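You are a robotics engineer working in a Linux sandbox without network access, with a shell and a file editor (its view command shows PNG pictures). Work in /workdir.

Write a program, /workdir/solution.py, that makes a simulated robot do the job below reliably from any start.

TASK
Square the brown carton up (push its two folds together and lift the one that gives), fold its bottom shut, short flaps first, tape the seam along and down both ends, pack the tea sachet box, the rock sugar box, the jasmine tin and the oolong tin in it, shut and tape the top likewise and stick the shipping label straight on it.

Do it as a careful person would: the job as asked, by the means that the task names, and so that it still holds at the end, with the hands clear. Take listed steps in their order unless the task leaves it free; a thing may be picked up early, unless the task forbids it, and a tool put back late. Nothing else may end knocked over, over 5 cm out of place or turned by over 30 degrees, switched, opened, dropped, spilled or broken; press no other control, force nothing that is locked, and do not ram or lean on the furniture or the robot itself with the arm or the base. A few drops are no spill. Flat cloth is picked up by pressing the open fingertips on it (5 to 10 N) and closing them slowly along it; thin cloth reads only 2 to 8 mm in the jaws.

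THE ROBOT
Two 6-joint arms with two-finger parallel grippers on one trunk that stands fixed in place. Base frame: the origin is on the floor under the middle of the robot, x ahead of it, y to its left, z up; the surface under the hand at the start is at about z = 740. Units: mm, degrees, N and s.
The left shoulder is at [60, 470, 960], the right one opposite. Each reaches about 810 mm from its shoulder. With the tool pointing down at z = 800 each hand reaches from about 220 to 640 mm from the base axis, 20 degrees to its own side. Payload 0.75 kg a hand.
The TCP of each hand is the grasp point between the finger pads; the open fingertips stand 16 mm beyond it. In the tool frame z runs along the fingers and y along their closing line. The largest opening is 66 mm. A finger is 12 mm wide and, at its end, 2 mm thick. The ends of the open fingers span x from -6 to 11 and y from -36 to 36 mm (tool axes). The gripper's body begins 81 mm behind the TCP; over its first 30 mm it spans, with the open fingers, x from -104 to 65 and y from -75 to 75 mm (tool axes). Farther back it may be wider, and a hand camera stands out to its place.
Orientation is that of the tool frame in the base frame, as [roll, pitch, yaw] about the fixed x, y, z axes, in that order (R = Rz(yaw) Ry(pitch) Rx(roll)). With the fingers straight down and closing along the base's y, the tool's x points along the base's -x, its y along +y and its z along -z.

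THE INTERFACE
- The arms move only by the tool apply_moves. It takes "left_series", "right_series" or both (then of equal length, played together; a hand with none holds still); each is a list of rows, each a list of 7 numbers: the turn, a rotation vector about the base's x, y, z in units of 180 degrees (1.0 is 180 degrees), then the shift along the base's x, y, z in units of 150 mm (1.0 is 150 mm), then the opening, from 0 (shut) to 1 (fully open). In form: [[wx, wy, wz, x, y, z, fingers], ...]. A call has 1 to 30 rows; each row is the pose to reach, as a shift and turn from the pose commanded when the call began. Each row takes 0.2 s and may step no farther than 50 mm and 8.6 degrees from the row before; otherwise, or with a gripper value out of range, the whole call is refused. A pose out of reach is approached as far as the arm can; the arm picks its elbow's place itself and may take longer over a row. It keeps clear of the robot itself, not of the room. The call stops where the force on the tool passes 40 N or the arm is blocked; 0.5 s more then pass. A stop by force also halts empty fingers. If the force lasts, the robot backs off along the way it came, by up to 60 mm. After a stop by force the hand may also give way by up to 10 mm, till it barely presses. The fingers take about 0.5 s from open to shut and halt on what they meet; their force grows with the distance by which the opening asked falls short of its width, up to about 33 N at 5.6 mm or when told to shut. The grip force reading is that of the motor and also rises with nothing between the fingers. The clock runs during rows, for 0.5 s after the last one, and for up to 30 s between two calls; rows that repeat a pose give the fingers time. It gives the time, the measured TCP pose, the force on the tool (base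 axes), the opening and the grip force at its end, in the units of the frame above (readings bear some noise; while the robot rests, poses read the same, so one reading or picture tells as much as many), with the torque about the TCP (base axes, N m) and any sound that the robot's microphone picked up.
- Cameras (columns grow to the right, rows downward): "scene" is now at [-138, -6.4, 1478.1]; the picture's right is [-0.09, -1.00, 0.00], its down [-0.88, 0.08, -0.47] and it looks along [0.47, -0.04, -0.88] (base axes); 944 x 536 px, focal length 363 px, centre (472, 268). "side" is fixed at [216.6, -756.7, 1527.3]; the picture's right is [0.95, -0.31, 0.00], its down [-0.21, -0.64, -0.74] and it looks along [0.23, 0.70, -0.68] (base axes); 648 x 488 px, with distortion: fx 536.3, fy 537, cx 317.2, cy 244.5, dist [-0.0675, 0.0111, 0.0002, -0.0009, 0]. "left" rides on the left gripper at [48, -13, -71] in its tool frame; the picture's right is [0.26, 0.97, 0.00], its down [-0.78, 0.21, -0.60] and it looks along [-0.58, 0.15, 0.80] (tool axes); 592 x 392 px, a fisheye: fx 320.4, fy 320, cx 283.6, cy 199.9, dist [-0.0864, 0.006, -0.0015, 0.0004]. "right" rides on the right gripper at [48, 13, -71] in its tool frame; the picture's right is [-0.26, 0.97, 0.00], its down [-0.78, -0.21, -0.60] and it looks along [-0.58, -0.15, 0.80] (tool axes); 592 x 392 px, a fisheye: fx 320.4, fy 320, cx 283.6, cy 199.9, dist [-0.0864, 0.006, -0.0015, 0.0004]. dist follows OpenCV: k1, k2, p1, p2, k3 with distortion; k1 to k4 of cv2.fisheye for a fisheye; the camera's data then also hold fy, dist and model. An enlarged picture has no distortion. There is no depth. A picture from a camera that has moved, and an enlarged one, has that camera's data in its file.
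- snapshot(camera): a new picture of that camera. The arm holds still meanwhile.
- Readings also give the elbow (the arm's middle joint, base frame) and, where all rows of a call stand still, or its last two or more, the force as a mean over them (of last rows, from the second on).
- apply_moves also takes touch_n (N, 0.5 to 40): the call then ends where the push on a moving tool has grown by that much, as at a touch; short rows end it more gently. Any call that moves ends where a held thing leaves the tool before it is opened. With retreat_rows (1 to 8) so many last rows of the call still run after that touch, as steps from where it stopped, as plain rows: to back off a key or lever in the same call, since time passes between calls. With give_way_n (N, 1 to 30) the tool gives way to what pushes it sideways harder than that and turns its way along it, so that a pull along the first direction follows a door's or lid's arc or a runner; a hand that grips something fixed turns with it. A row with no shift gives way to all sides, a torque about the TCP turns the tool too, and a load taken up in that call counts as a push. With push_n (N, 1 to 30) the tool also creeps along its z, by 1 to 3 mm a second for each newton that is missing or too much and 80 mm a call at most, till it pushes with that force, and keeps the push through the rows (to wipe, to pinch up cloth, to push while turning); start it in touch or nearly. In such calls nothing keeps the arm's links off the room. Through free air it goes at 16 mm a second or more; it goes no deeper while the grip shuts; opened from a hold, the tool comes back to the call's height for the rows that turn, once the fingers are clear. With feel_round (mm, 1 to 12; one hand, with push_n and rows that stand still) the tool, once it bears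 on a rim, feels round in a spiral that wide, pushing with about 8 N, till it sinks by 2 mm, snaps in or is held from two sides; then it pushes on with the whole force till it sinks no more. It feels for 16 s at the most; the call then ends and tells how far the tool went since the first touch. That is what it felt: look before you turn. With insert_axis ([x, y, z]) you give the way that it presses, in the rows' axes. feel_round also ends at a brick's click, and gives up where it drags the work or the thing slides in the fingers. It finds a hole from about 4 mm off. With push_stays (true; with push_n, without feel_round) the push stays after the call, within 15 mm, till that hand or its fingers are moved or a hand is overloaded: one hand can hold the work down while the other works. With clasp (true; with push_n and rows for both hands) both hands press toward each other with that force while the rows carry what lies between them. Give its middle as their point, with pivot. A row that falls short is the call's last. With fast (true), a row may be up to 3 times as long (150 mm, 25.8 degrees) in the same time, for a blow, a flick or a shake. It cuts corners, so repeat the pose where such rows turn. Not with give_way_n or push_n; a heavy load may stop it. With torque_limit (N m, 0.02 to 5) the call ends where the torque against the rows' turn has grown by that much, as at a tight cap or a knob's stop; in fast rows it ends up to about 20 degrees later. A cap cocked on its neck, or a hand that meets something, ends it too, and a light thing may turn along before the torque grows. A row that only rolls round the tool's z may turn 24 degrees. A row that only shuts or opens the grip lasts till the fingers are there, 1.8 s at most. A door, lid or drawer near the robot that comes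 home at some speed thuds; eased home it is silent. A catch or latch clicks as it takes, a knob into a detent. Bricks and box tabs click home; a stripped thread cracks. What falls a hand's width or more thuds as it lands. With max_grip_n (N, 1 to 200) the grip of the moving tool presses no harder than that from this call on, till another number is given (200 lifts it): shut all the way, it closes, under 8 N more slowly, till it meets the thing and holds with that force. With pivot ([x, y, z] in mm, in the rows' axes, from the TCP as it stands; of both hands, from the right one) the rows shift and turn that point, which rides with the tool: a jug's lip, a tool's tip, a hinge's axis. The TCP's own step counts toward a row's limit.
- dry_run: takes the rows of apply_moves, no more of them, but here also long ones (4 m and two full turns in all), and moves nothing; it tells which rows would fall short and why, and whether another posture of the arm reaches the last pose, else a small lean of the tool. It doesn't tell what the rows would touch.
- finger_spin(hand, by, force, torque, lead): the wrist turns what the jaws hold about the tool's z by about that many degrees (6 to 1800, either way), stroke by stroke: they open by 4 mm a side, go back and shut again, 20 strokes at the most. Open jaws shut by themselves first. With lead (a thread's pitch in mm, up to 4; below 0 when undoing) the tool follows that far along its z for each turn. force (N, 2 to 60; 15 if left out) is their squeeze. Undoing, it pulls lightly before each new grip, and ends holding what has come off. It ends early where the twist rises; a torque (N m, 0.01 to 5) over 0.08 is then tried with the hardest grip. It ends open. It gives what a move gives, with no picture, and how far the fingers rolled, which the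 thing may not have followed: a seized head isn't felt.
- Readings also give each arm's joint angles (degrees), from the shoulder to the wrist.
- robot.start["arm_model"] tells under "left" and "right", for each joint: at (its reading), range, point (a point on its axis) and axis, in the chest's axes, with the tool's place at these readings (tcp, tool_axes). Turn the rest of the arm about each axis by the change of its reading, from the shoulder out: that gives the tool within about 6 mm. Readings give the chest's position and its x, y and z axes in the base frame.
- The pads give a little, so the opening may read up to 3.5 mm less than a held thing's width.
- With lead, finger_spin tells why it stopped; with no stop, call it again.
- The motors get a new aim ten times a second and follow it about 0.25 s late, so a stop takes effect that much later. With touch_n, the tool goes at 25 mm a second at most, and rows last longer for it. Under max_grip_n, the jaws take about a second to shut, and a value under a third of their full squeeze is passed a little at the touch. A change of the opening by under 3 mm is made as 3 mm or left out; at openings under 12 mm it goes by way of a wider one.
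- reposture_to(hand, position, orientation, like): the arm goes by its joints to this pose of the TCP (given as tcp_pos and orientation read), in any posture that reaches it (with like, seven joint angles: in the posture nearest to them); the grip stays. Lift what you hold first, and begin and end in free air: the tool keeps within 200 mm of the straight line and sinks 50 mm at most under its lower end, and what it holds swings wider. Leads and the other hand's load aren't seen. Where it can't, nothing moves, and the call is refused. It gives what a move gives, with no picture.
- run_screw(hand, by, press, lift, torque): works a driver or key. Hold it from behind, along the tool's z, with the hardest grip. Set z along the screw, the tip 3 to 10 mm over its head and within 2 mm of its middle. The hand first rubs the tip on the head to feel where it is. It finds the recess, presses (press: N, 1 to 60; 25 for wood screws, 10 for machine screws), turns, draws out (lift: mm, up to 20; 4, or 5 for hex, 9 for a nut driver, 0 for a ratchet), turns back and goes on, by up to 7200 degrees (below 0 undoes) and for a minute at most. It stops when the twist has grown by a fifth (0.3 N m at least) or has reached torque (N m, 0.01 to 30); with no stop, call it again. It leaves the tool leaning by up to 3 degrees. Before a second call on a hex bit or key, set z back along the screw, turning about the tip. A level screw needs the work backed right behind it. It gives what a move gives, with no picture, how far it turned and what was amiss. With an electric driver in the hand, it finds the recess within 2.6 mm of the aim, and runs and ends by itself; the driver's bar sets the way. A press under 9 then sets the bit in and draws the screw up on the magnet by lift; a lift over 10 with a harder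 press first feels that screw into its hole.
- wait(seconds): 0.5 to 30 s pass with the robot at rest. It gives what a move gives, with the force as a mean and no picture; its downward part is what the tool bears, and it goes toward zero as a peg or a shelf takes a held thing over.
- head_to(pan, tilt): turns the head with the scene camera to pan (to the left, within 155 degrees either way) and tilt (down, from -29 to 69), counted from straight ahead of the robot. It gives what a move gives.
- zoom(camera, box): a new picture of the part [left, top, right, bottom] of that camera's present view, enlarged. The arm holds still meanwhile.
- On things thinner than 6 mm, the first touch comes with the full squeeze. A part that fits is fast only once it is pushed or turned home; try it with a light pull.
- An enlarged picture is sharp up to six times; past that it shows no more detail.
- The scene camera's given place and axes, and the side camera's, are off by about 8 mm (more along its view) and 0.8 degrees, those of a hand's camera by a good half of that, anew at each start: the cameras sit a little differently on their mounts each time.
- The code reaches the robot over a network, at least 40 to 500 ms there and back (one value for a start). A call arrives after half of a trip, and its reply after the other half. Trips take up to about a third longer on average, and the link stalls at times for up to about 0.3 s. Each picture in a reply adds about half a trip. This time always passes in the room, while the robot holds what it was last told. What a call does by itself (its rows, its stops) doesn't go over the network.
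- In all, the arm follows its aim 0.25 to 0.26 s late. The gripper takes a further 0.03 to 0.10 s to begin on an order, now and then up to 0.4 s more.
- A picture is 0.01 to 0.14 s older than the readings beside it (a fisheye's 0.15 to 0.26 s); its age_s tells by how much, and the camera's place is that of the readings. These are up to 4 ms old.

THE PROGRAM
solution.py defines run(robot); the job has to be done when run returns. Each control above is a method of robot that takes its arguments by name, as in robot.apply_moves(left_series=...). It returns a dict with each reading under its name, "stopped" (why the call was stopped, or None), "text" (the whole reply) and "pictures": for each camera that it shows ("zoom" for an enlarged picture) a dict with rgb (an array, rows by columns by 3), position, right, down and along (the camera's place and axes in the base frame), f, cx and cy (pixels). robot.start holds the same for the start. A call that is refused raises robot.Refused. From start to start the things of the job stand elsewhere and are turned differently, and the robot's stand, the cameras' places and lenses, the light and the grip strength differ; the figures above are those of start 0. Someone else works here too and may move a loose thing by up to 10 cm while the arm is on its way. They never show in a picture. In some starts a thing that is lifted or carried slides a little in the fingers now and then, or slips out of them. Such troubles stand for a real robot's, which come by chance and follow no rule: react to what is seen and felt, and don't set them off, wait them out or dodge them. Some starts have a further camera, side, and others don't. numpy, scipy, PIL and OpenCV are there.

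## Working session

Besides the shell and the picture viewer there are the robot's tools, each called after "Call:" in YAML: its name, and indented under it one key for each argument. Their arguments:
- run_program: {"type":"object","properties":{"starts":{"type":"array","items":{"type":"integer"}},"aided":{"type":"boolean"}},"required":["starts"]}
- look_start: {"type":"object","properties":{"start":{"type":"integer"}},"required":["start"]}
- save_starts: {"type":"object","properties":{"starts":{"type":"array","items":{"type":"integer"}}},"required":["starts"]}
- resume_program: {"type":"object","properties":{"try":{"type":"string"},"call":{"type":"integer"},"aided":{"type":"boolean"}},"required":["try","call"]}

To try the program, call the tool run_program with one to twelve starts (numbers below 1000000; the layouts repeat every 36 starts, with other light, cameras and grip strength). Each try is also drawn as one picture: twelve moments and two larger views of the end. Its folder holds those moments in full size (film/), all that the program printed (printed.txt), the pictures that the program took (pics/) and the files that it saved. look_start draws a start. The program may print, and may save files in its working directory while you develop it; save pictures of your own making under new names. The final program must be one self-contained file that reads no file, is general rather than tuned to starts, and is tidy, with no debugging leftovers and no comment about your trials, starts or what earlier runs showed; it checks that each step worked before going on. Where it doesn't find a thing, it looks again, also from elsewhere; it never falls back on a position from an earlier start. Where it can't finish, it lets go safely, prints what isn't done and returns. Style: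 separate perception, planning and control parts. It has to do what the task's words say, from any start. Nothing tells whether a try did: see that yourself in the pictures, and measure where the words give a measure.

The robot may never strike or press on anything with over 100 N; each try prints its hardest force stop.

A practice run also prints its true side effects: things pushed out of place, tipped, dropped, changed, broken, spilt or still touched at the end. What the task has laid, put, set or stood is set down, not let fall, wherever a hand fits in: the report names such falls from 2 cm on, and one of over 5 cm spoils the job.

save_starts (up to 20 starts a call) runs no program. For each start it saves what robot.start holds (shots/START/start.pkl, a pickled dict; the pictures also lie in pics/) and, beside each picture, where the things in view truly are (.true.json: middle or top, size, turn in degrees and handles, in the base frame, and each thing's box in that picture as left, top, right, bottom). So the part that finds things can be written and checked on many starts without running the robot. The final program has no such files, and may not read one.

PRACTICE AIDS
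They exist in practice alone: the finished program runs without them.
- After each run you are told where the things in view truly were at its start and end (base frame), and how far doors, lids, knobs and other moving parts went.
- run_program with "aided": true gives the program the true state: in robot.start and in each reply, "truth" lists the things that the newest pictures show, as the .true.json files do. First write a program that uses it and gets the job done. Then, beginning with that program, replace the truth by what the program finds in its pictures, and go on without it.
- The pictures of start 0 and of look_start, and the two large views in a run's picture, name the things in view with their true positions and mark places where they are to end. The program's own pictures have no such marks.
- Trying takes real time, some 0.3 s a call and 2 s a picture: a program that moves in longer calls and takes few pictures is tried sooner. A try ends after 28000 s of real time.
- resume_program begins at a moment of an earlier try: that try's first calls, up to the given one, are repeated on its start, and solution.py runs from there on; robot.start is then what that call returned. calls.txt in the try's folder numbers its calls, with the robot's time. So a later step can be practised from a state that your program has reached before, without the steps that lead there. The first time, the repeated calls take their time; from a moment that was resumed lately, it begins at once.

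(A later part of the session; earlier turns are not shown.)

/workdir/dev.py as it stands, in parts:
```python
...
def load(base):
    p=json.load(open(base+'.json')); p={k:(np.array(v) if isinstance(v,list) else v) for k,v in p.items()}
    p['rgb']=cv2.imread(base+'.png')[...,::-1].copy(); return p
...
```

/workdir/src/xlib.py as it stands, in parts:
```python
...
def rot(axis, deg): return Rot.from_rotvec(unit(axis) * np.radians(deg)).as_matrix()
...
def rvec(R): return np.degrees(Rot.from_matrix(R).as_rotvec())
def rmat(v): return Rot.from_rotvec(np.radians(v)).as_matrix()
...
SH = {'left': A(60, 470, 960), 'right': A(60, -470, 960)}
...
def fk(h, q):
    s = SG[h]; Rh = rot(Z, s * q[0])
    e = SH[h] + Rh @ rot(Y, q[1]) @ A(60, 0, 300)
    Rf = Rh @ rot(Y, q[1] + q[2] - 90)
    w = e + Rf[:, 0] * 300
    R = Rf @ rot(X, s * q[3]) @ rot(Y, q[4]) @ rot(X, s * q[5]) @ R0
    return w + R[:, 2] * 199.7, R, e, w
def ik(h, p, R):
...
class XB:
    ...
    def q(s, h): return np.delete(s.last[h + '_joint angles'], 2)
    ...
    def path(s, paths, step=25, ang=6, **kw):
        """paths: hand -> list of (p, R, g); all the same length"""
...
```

Call:
run_program:
  starts: [31,4]
  aided: true

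```text
start 31: the program ran to its end; ended at 148 s after 69 calls; force stops 0; side effects: none; picture: runs/035_start31/film.png
truly, at the start (base frame, mm): brown carton middle [386.0, -51.0, 742.0], turned -97.0 degrees; tea sachet box middle [402.0, 186.0, 761.0], turned 145.0 degrees; brown carton inside top [342.0, -46.0, 818.0], turned -97.0 degrees; rock sugar box middle [474.0, 331.0, 758.0], turned 97.0 degrees; jasmine tin middle [388.0, 337.0, 761.0], turned 116.0 degrees; oolong tin middle [539.0, 159.0, 761.0], turned 124.0 degrees; shipping label middle [653.0, -323.0, 815.0], turned -103.0 degrees; brown carton back bottom flap middle [280.0, -189.0, 751.0], turned to 0.0 degrees (shut 90.0, open 0.0); brown carton back wall middle [368.0, -200.0, 751.0], turned to 178.0 degrees (shut 90.0, open 0.0); brown carton front bottom flap middle [298.0, -40.0, 742.0], turned to 0.0 degrees (shut 90.0, open 0.0); brown carton left bottom flap middle [306.0, -6.0, 748.0], turned to 0.0 degrees (shut 90.0, open 0.0); brown carton left wall middle [390.0, -16.0, 748.0], turned to 2.0 degrees (shut 90.0, open 0.0); brown carton back top flap middle [456.0, -211.0, 751.0], turned to 0.0 degrees (shut 90.0, open 0.0); brown carton front top flap middle [474.0, -62.0, 742.0], turned to 0.0 degrees (shut 90.0, open 0.0); brown carton left top flap middle [475.0, -26.0, 748.0], turned to 0.0 degrees (shut 90.0, open 0.0); red tape gun middle [429.0, -392.0, 769.0], turned -9.0 degrees
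truly, at the end (base frame, mm): brown carton middle [386.0, -51.0, 742.0], turned -97.0 degrees; tea sachet box middle [402.0, 186.0, 761.0], turned 145.0 degrees; brown carton inside top [342.0, -46.0, 818.0], turned -97.0 degrees; rock sugar box middle [474.0, 331.0, 758.0], turned 97.0 degrees; jasmine tin middle [388.0, 337.0, 761.0], turned 116.0 degrees; oolong tin middle [539.0, 159.0, 761.0], turned 124.0 degrees; shipping label middle [653.0, -323.0, 815.0], turned -103.0 degrees; brown carton back wall middle [368.0, -200.0, 751.0], turned to 178.0 degrees (shut 90.0, open 0.0); brown carton back bottom flap middle [280.0, -189.0, 751.0], turned to 0.0 degrees (shut 90.0, open 0.0); brown carton back top flap middle [456.0, -211.0, 751.0], turned to 0.0 degrees (shut 90.0, open 0.0); brown carton front bottom flap middle [298.0, -40.0, 742.0], turned to 0.0 degrees (shut 90.0, open 0.0); brown carton left wall middle [390.0, -16.0, 748.0], turned to 2.0 degrees (shut 90.0, open 0.0); brown carton left bottom flap middle [306.0, -6.0, 748.0], turned to 0.0 degrees (shut 90.0, open 0.0); brown carton front top flap middle [474.0, -62.0, 742.0], turned to 0.0 degrees (shut 90.0, open 0.0); brown carton left top flap middle [475.0, -26.0, 748.0], turned to 0.0 degrees (shut 90.0, open 0.0); red tape gun middle [429.0, -392.0, 769.0], turned -9.0 degrees
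truly, parts that move: brown carton back bottom flap turns from 90 (shut) to 0 (open) degrees: 0 at the start, 0 to 0 on the way, 0 at the end; brown carton back wall turns from 90 (shut) to 0 (open) degrees: 178 at the start, 178 to 178 on the way, 178 at the end; brown carton front bottom flap turns from 90 (shut) to 0 (open) degrees: 0 at the start, 0 to 0 on the way, 0 at the end; brown carton left bottom flap turns from 90 (shut) to 0 (open) degrees: 0 at the start, 0 to 0 on the way, 0 at the end; brown carton left wall turns from 90 (shut) to 0 (open) degrees: 2 at the start, 2 to 2 on the way, 2 at the end; brown carton back top flap turns from 90 (shut) to 0 (open) degrees: 0 at the start, 0 to 0 on the way, 0 at the end; brown carton front top flap turns from 90 (shut) to 0 (open) degrees: 0 at the start, 0 to 0 on the way, 0 at the end; brown carton left top flap turns from 90 (shut) to 0 (open) degrees: 0 at the start, 0 to 0 on the way, 0 at the end

start 4: the program ran to its end; ended at 141 s after 67 calls; force stops 0; side effects: none; picture: runs/035_start4/film.png
truly, at the start (base frame, mm): brown carton middle [360.0, 25.0, 742.0], turned -89.0 degrees; tea sachet box middle [623.0, 143.0, 761.0], turned -83.0 degrees; brown carton inside top [316.0, 24.0, 818.0], turned -89.0 degrees; rock sugar box middle [571.0, 311.0, 758.0], turned 105.0 degrees; jasmine tin middle [484.0, 193.0, 761.0], turned 46.0 degrees; oolong tin middle [406.0, 300.0, 761.0], turned -106.0 degrees; shipping label middle [635.0, -334.0, 815.0], turned -75.0 degrees; brown carton back wall middle [363.0, -125.0, 751.0], turned to 178.0 degrees (shut 90.0, open 0.0); brown carton back bottom flap middle [274.0, -126.0, 751.0], turned to 0.0 degrees (shut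 90.0, open 0.0); brown carton back top flap middle [451.0, -124.0, 751.0], turned to 0.0 degrees (shut 90.0, open 0.0); brown carton front bottom flap middle [272.0, 23.0, 742.0], turned to 0.0 degrees (shut 90.0, open 0.0); brown carton left top flap middle [445.0, 61.0, 748.0], turned to 0.0 degrees (shut 90.0, open 0.0); brown carton left wall middle [360.0, 60.0, 748.0], turned to 2.0 degrees (shut 90.0, open 0.0); brown carton left bottom flap middle [275.0, 59.0, 748.0], turned to 0.0 degrees (shut 90.0, open 0.0); brown carton front top flap middle [449.0, 26.0, 742.0], turned to 0.0 degrees (shut 90.0, open 0.0)
truly, at the end (base frame, mm): brown carton middle [360.0, 25.0, 742.0], turned -89.0 degrees; tea sachet box middle [623.0, 143.0, 761.0], turned -83.0 degrees; brown carton inside top [316.0, 24.0, 818.0], turned -89.0 degrees; rock sugar box middle [571.0, 311.0, 758.0], turned 105.0 degrees; jasmine tin middle [484.0, 193.0, 761.0], turned 46.0 degrees; oolong tin middle [406.0, 300.0, 761.0], turned -106.0 degrees; shipping label middle [635.0, -334.0, 815.0], turned -75.0 degrees; brown carton left wall middle [360.0, 60.0, 748.0], turned to 2.0 degrees (shut 90.0, open 0.0); brown carton left top flap middle [445.0, 61.0, 748.0], turned to 0.0 degrees (shut 90.0, open 0.0); red tape gun middle [564.0, -512.0, 769.0], turned -1.0 degrees; brown carton left bottom flap middle [275.0, 59.0, 748.0], turned to 0.0 degrees (shut 90.0, open 0.0); brown carton front top flap middle [449.0, 26.0, 742.0], turned to 0.0 degrees (shut 90.0, open 0.0); label feeder middle [660.0, -327.0, 777.0], turned -75.0 degrees; brown carton front bottom flap middle [272.0, 23.0, 742.0], turned to 0.0 degrees (shut 90.0, open 0.0); brown carton right top flap middle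 [448.0, -159.0, 744.0], turned to -0.0 degrees (shut 90.0, open 0.0); brown carton right wall middle [363.0, -160.0, 744.0], turned to 2.0 degrees (shut 90.0, open 0.0)
truly, parts that move: brown carton back wall turns from 90 (shut) to 0 (open) degrees: 178 at the start, 178 to 178 on the way, 178 at the end; brown carton back bottom flap turns from 90 (shut) to 0 (open) degrees: 0 at the start, 0 to 0 on the way, 0 at the end; brown carton back top flap turns from 90 (shut) to 0 (open) degrees: 0 at the start, 0 to 0 on the way, 0 at the end; brown carton front bottom flap turns from 90 (shut) to 0 (open) degrees: 0 at the start, 0 to 0 on the way, 0 at the end; brown carton left top flap turns from 90 (shut) to 0 (open) degrees: 0 at the start, 0 to 0 on the way, 0 at the end; brown carton left wall turns from 90 (shut) to 0 (open) degrees: 2 at the start, 2 to 2 on the way, 2 at the end; brown carton left bottom flap turns from 90 (shut) to 0 (open) degrees: 0 at the start, 0 to 0 on the way, 0 at the end; brown carton front top flap turns from 90 (shut) to 0 (open) degrees: 0 at the start, 0 to 0 on the way, 0 at the end
```

```bash
cd /workdir; cat > tmp/fitl.py <<'E'
import sys; sys.path.insert(0,'/workdir/src')
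from xlib import *
import pickle,glob
np.set_printoptions(precision=2,suppress=True,linewidth=200)
def near(h,p,R,q):
    s=ik(h,p,R); return min(s,key=lambda k:np.abs(k-q).max())
def grav(q):
    a=np.radians(q[1]); f=np.radians(q[1]+q[2]-90)
    Rt=rot(Y,np.degrees(f))@rot(X,q[3])@rot(Y,q[4]); t=Rt[:,0]
    ax3=rot(Y,np.degrees(f))[:,0]; ax4=Rt[:,1]
    tq=np.cross(t,-Z)
    return (60*np.cos(a)+300*np.sin(a))/300, np.cos(f), t[0], tq@ax3, tq@ax4
for d in sorted(glob.glob('runs/035_*')):
    D,model=pickle.load(open(d+'/D.pkl','rb'))
    for h in SH:
        E=[e for e in D if e['h']==h]
        Qm=np.array([e['q'] for e in E]); Qp=np.array([near(h,*e['pose'],e['q']) for e in E]); Qc=np.array([near(h,*e['cmd'],e['q']) for e in E])
        print(d,h,'model err',(Qp-Qm).mean(0),(Qp-Qm).std(0))
        L=Qc-Qp; Gv=np.array([grav(q) for q in Qp])
        # direction of last motion from command path
        S=np.zeros_like(L)
        for i,e in enumerate(E):
            v=rvec(e['cmd'][1]@e['prev'][1].T)
            qa=near(h,e['prev'][0]+0.7*(e['cmd'][0]-e['prev'][0]),rmat(v*0.7)@e['prev'][1],e['q'])
            dq=Qp[i]-Qp[i-1] if i else Qc[i]-qa
            S[i]=np.where((np.abs(dq)>0.25)&(np.sign(dq)==np.sign(Qc[i]-qa)),np.sign(dq),np.nan)
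        for j in range(6):
            m=~np.isnan(S[:,j]); cols={0:[],1:[0,1,2],2:[1,2],3:[3],4:[4],5:[]}[j]
            M=np.column_stack([S[m,j],np.ones(m.sum())]+[Gv[m,c] for c in cols]); k=np.linalg.lstsq(M,L[m,j],rcond=None)[0]
            print('  j',j,m.sum(),k,'res %.2f'%(L[m,j]-M@k).std(),'raw %.2f'%L[:,j].std())
print(model['left'])
E
python3 tmp/fitl.py
```

```text
runs/035_start31 left model err [ 0.01 -0.08  0.1   0.01 -0.04  0.04] [0.05 0.04 0.05 0.08 0.05 0.09]
  j 0 52 [ 0.12 -0.19] res 0.42 raw 0.45
  j 1 41 [ 0.9   3.46 -2.18 -3.54  0.07] res 0.27 raw 0.82
  j 2 50 [ 0.42 -0.84  0.93 -0.49] res 0.31 raw 0.53
  j 3 46 [-0.   -0.09 -1.07] res 1.03 raw 1.13
  j 4 48 [ 0.35 -0.22 -1.88] res 0.97 raw 1.21
  j 5 51 [-0.26 -0.81] res 1.20 raw 1.30
runs/035_start31 right model err [ 0.   -0.08  0.11  0.02 -0.04  0.02] [0.04 0.04 0.04 0.1  0.06 0.08]
  j 0 49 [0.2  0.02] res 0.59 raw 0.60
  j 1 38 [ 0.76  3.14 -0.38 -3.36  0.14] res 0.47 raw 0.96
  j 2 52 [ 0.54 -1.23  1.62 -0.21] res 0.57 raw 0.80
  j 3 45 [ 0.36 -1.21 -1.95] res 1.35 raw 1.54
  j 4 47 [ 0.41 -0.69 -2.22] res 1.31 raw 1.49
  j 5 57 [0.34 0.05] res 1.66 raw 1.65
runs/035_start4 left model err [ 0.01 -0.08  0.1  -0.   -0.04  0.05] [0.04 0.04 0.04 0.07 0.07 0.08]
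  j 0 58 [ 0.31 -0.22] res 0.51 raw 0.59
  j 1 41 [ 1.09  3.36 -2.15 -3.31 -0.32] res 0.53 raw 1.12
  j 2 52 [ 0.7  -3.52  4.18 -0.38] res 0.60 raw 0.91
  j 3 41 [0.28 1.28 1.35] res 1.17 raw 1.21
  j 4 42 [ 0.17 -0.21 -0.23] res 0.93 raw 0.93
  j 5 55 [ 0.17 -1.24] res 1.16 raw 1.18
runs/035_start4 right model err [ 0.01 -0.07  0.11  0.03 -0.06  0.02] [0.04 0.04 0.05 0.08 0.05 0.08]
  j 0 49 [0.23 0.35] res 0.42 raw 0.49
  j 1 46 [ 0.87  4.33 -1.81 -4.31 -0.25] res 0.65 raw 1.36
  j 2 47 [ 0.24 -1.19  1.73 -0.39] res 0.46 raw 0.67
  j 3 46 [ 0.02 -0.76 -1.62] res 0.90 raw 1.01
  j 4 46 [ 0.09 -1.29 -1.83] res 1.13 raw 1.31
  j 5 53 [-0.11 -0.61] res 1.35 raw 1.38
{'at': [33.27, 14.07, 0.0, 83.73, 0.1, 82.92, 33.22], 'range': [[-175.0, 175.0], [-104.0, 70.0], [0.0, 0.0], [2.0, 178.0], [-175.0, 175.0], [-105.0, 126.0], [-175.0, 175.0]], 'point': [[60.0, 470.0, -48.0], [60.0, 470.0, 0.0], [60.0, 470.0, 0.0], [169.3, 398.3, 276.5], [335.0, 289.6, 249.4], [417.8, 235.2, 235.8], [416.6, 235.8, 131.1]], 'axis': [[0.0, 0.0, -1.0], [0.5486, 0.8361, 0.0], [0.0, 0.0, 0.0], [0.5486, 0.8361, 0.0], [-0.8283, 0.5436, 0.1357], [0.5485, 0.8362, -0.0017], [0.0115, -0.0055, 0.9999]], 'slides': [False, False, False, False, False, False, False], 'tcp': [415.6, 236.3, 36.1], 'tool_axes': [[-0.9999, -0.0002, 0.0107], [-0.0001, 1.0, 0.0055], [-0.0107, 0.0055, -0.9999]]}
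```

```bash
cd /workdir; cat > tmp/fitl2.py <<'E'
exec(open('tmp/fitl.py').read().split("for d in sorted")[0])
from scipy.optimize import least_squares
for d in sorted(glob.glob('runs/035_*')):
    D,model=pickle.load(open(d+'/D.pkl','rb'))
    for h in SH:
        E=[e for e in D if e['h']==h]
        Qp=np.array([near(h,*e['pose'],e['q']) for e in E]); Gv=np.array([grav(q) for q in Qp])
        Qc=np.array([near(h,*e['cmd'],e['q']) for e in E])
        S=np.zeros_like(Qp)
        for i,e in enumerate(E):
            v=rvec(e['cmd'][1]@e['prev'][1].T)
            qa=near(h,e['prev'][0]+0.7*(e['cmd'][0]-e['prev'][0]),rmat(v*0.7)@e['prev'][1],e['q'])
            dq=Qp[i]-Qp[i-1] if i else Qc[i]-qa
            S[i]=np.where((np.abs(dq)>0.25)&(np.sign(dq)==np.sign(Qc[i]-qa)),np.sign(dq),np.nan)
        def res(x,pr=False):
            L=np.array([near(h,e['cmd'][0]+x[:3],e['cmd'][1]@rmat(x[3:]),e['q']) for e in E])-Qp; o=[]
            for j in range(6):
                m=~np.isnan(S[:,j]); cols={0:[],1:[0,1,2],2:[1,2],3:[3],4:[4],5:[]}[j]
                M=np.column_stack([S[m,j]]+[Gv[m,c] for c in cols]); k=np.linalg.lstsq(M,L[m,j],rcond=None)[0]; o.append(L[m,j]-M@k)
                if pr: print('  j',j,m.sum(),k,'res %.2f'%o[-1].std(),'raw %.2f'%L[:,j].std())
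            if pr:
                for j in (0,5): print((L[:,j]).round(1))
            return np.concatenate(o)
        r=least_squares(res,np.zeros(6)+0.01); print(d,h,r.x, E[0]['prev'][0]); res(r.x,True)
E
python3 tmp/fitl2.py
```

```text
runs/035_start31 left [-0.93  0.13  6.07  0.61 -0.79 -0.13] [ 341.9  241.5 1072.1]
  j 0 52 [0.17] res 0.10 raw 0.19
  j 1 41 [ 0.91 -0.98 -0.92 -0.14] res 0.11 raw 0.75
  j 2 50 [ 0.4  -0.24 -0.08] res 0.13 raw 0.42
  j 3 46 [ 0.17 -0.61] res 0.21 raw 0.30
  j 4 48 [ 0.27 -0.32] res 0.21 raw 0.35
  j 5 51 [0.22] res 0.25 raw 0.31
[ 0.3  0.2  0.2  0.   0.2  0.  -0.  -0.1  0.2  0.2  0.2  0.2  0.3  0.2  0.2 -0.2 -0.3 -0.1  0.3 -0.1  0.3 -0.3  0.1 -0.2  0.3  0.4  0.2  0.1  0.1 -0.3 -0.1  0.   0.   0.2  0.2 -0.1 -0.1  0.3 -0.2
  0.3  0.2  0.  -0.3 -0.1  0.1  0.  -0.   0.  -0.3  0.1  0.1  0.1  0.1 -0.1  0.2  0.1  0.1 -0.1  0.3 -0.2]
[ 0.4  0.4  0.3 -0.3 -0.1  0.1 -0.5  0.3  0.2 -0.5 -0.3  0.1  0.5  0.4  0.   0.6 -0.1  0.3  0.1 -0.4  0.3 -0.8 -0.3 -0.4  0.5  0.5  0.3 -0.1  0.3  0.1  0.   0.3  0.3  0.3 -0.2 -0.2 -0.2  0.3  0.1
  0.2 -0.1  0.  -0.7  0.2 -0.3  0.4  0.3  0.2 -0.3  0.4  0.5 -0.2  0.4  0.3  0.1  0.  -0.1  0.  -0.1  0.1]
runs/035_start31 right [ 0.61  0.02  8.77 -1.06 -0.74  0.02] [ 330.6 -126.9 1003.8]
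  j 0 49 [0.19] res 0.10 raw 0.21
  j 1 38 [ 0.87 -0.68 -0.81 -0.16] res 0.14 raw 0.77
  j 2 52 [ 0.42 -0.45 -0.06] res 0.17 raw 0.46
  j 3 45 [ 0.3 -0.3] res 0.23 raw 0.37
  j 4 47 [ 0.32 -0.32] res 0.17 raw 0.34
  j 5 57 [0.22] res 0.22 raw 0.30
[-0.  -0.   0.3 -0.4  0.   0.1  0.1 -0.2  0.1  0.1  0.1 -0.2 -0.4  0.2  0.2  0.3  0.1 -0.2  0.2  0.1 -0.3 -0.3 -0.2  0.1  0.1 -0.4  0.  -0.2 -0.2 -0.  -0.2  0.1  0.1  0.2 -0.  -0.2 -0.6 -0.3  0.4
  0.1 -0.2  0.2  0.1  0.1  0.2  0.2 -0.1 -0.2  0.2  0.1  0.1 -0.2  0.1 -0.2  0.2  0.1  0.1 -0.3  0.3 -0.3]
[-0.4  0.2 -0.3  0.1 -0.2  0.1  0.3  0.   0.4  0.2  0.  -0.3 -0.6  0.4  0.4 -0.4 -0.  -0.1  0.3  0.  -0.3  0.1  0.1 -0.4 -0.1 -0.8 -0.2  0.2  0.2 -0.  -0.3 -0.3 -0.2  0.5  0.3 -0.1 -0.5 -0.2 -0.1
  0.3 -0.3 -0.3  0.4  0.8  0.5  0.2 -0.  -0.1 -0.4  0.1 -0.1  0.3  0.3 -0.2  0.2  0.1  0.2  0.   0.4 -0.1]
runs/035_start4 left [ 0.93 -0.88  8.24  0.66 -0.98  0.02] [415.8 236.3 996.3]
  j 0 58 [0.21] res 0.15 raw 0.26
  j 1 41 [ 0.96 -1.18 -0.56 -0.16] res 0.22 raw 0.86
  j 2 52 [ 0.58 -0.69 -0.11] res 0.21 raw 0.58
  j 3 41 [ 0.2  -0.49] res 0.25 raw 0.33
  j 4 42 [ 0.31 -0.07] res 0.20 raw 0.36
  j 5 55 [0.2] res 0.24 raw 0.30
[ 0.3 -0.  -0.  -0.7 -0.   0.6  0.3  0.5  0.3 -0.1 -0.   0.3  0.2 -0.2  0.1  0.1 -0.2 -0.2 -0.1 -0.4 -0.5  0.1 -0.3  0.1 -0.3  0.2 -0.3 -0.2  0.2 -0.2 -0.1  0.2 -0.2  0.1 -0.3 -0.  -0.3 -0.3  0.
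 -0.2  0.3  0.2  0.   0.3  0.3 -0.   0.2 -0.3  0.   0.1  0.   0.1  0.1 -0.2 -0.3  0.3 -0.2  0.1 -0.5 -0.3]
[ 0.6  0.3  0.2 -0.5 -0.2 -0.  -0.   0.2 -0.3 -0.1 -0.4 -0.4 -0.  -0.3 -0.   0.3 -0.1 -0.1 -0.3 -0.5 -0.4 -0.4 -0.3  0.2 -0.1  0.  -0.1  0.6  0.4 -0.3  0.1  0.3 -0.1  0.1 -0.3 -0.1 -0.4  0.1 -0.
 -0.6  0.2 -0.  -0.2  0.2  0.1  0.3  0.2 -0.4  0.1  0.   0.7  0.3  0.3 -0.1 -0.4  0.4 -0.3  0.4 -0.   0.4]
runs/035_start4 right [ 0.2  -0.23  9.39 -1.03 -0.86  0.04] [ 341.9  -91.8 1011.9]
  j 0 49 [0.18] res 0.15 raw 0.23
  j 1 46 [ 0.85 -1.11 -0.6  -0.15] res 0.17 raw 0.80
  j 2 47 [ 0.35 -0.43 -0.12] res 0.19 raw 0.41
  j 3 46 [ 0.15 -0.35] res 0.26 raw 0.31
  j 4 46 [ 0.32 -0.15] res 0.19 raw 0.37
  j 5 53 [0.2] res 0.22 raw 0.34
[-0.3 -0.2 -0.1  0.1 -0.1  0.1  0.3  0.1  0.  -0.5 -0.3 -0.3  0.3  0.3  0.2 -0.1  0.4  0.1 -0.2 -0.1 -0.   0.   0.2 -0.2  0.2 -0.1  0.   0.4  0.1 -0.4  0.2 -0.3 -0.3 -0.1 -0.   0.3  0.2 -0.  -0.1
  0.  -0.  -0.1 -0.4 -0.2 -0.3 -0.1 -0.6 -0.3  0.2  0.2 -0.2 -0.   0.1 -0.1  0.1 -0.1 -0.2 -0.1 -0.   0.1]
[-0.5 -0.1 -0.2  0.5  0.  -0.1  0.8  0.2 -0.  -0.6 -0.3 -0.1 -0.2  0.3  0.3  0.3  0.5  0.  -0.3 -0.2 -0.2  0.3  0.3  0.2  0.4  0.   0.2  0.  -0.7  0.1  0.5 -0.1 -0.1 -0.  -0.2 -0.1 -0.4 -0.2 -0.2
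 -0.3 -0.3 -0.2  0.1 -0.2 -0.  -0.1 -0.3 -0.1  0.7  1.4  0.3  0.2  0.  -0.  -0.2  0.  -0.4  0.3 -0.1 -0. ]
```

```bash
cd /workdir; cat > tmp/fitl3.py <<'E'
exec(open('tmp/fitl.py').read().split("for d in sorted")[0])
from scipy.optimize import least_squares
def jac(h,q):
    p,R,_,_=fk(h,q); J=np.zeros((6,6))
    for j in range(6):
        d=np.zeros(6); d[j]=0.01; p2,R2,_,_=fk(h,q+d); J[:3,j]=(p2-p)/1000/np.radians(0.01); J[3:,j]=rvec(R2@R.T)/0.01
    return J
for d in sorted(glob.glob('runs/035_*')):
    D,model=pickle.load(open(d+'/D.pkl','rb'))
    for h in SH:
        E=[e for e in D if e['h']==h]
        Qp=np.array([near(h,*e['pose'],e['q']) for e in E]); Gv=np.array([grav(q) for q in Qp])
        T=np.array([-jac(h,q).T@np.r_[e['F'],e['M']] for e,q in zip(E,Qp)])
        def res(x,pr=False):
            L=np.array([near(h,e['cmd'][0]+x[:3],e['cmd'][1]@rmat(x[3:]),e['q']) for e in E])-Qp; o=[]
            for j in range(6):
                cols={0:[],1:[0,1,2],2:[1,2],3:[3],4:[4],5:[]}[j]
                M=np.column_stack([T[:,j]]+[Gv[:,c] for c in cols]); k=np.linalg.lstsq(M,L[:,j],rcond=None)[0]; o.append(L[:,j]-M@k)
                if pr: print('  j',j,k,'K %.2f'%(1/k[0]),'res %.2f'%o[-1].std(),'raw %.2f'%L[:,j].std(),'T %.2f %.2f'%(T[:,j].mean(),T[:,j].std()))
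            return np.concatenate(o)
        r=least_squares(res,np.zeros(6)+0.01); print(d,h,r.x, E[0]['prev'][0]); res(r.x,True)
E
python3 tmp/fitl3.py
```

```text
runs/035_start31 left [ 0.33 -0.18  5.53  0.6  -0.79 -0.17] [ 341.9  241.5 1072.1]
  j 0 [0.07] K 14.08 res 0.17 raw 0.17 T -0.02 0.33
  j 1 [ 1.09  0.09 -0.53 -0.2 ] K 0.92 res 0.61 raw 0.75 T -0.12 0.43
  j 2 [ 0.44 -0.45 -0.03] K 2.28 res 0.20 raw 0.42 T -0.06 0.79
  j 3 [-0.29 -0.67] K -3.44 res 0.25 raw 0.30 T 0.04 0.18
  j 4 [-0.04 -0.31] K -26.64 res 0.32 raw 0.36 T 0.04 0.48
  j 5 [5.] K 0.20 res 0.30 raw 0.33 T 0.01 0.03
runs/035_start31 right [ 1.22  0.1   8.37 -1.08 -0.7   0.1 ] [ 330.6 -126.9 1003.8]
  j 0 [0.18] K 5.56 res 0.20 raw 0.21 T 0.03 0.36
  j 1 [ 0.96 -0.14 -0.68  0.31] K 1.04 res 0.64 raw 0.78 T -0.14 0.43
  j 2 [ 0.48 -0.51 -0.01] K 2.09 res 0.19 raw 0.46 T -0.15 0.86
  j 3 [-0.44 -0.49] K -2.26 res 0.31 raw 0.36 T 0.03 0.17
  j 4 [-0.15 -0.35] K -6.75 res 0.34 raw 0.36 T 0.02 0.49
  j 5 [-0.49] K -2.05 res 0.29 raw 0.29 T -0.00 0.03
runs/035_start4 left [ 1.26 -1.36  8.31  0.73 -0.95  0.02] [415.8 236.3 996.3]
  j 0 [0.02] K 56.69 res 0.26 raw 0.26 T 0.01 0.44
  j 1 [ 0.01 -0.13 -0.56 -0.37] K 87.88 res 0.83 raw 0.84 T -0.11 0.39
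  j 2 [ 0.46 -0.78  0.11] K 2.20 res 0.22 raw 0.58 T -0.03 1.16
  j 3 [-0.26 -0.6 ] K -3.86 res 0.29 raw 0.35 T 0.03 0.25
  j 4 [-0.15 -0.22] K -6.77 res 0.32 raw 0.34 T 0.02 0.68
  j 5 [-1.36] K -0.74 res 0.30 raw 0.30 T 0.00 0.03
runs/035_start4 right [ 0.88 -0.11  9.3  -1.02 -0.86  0.04] [ 341.9  -91.8 1011.9]
  j 0 [0.21] K 4.86 res 0.21 raw 0.22 T 0.02 0.28
  j 1 [ 0.63 -0.22 -0.43 -0.25] K 1.59 res 0.72 raw 0.80 T -0.04 0.45
  j 2 [ 0.38 -0.54 -0.14] K 2.63 res 0.23 raw 0.42 T 0.03 0.89
  j 3 [-0.48 -0.41] K -2.09 res 0.26 raw 0.31 T -0.01 0.20
  j 4 [ 0.08 -0.33] K 12.30 res 0.34 raw 0.37 T 0.02 0.49
  j 5 [2.22] K 0.45 res 0.32 raw 0.33 T 0.00 0.03
```

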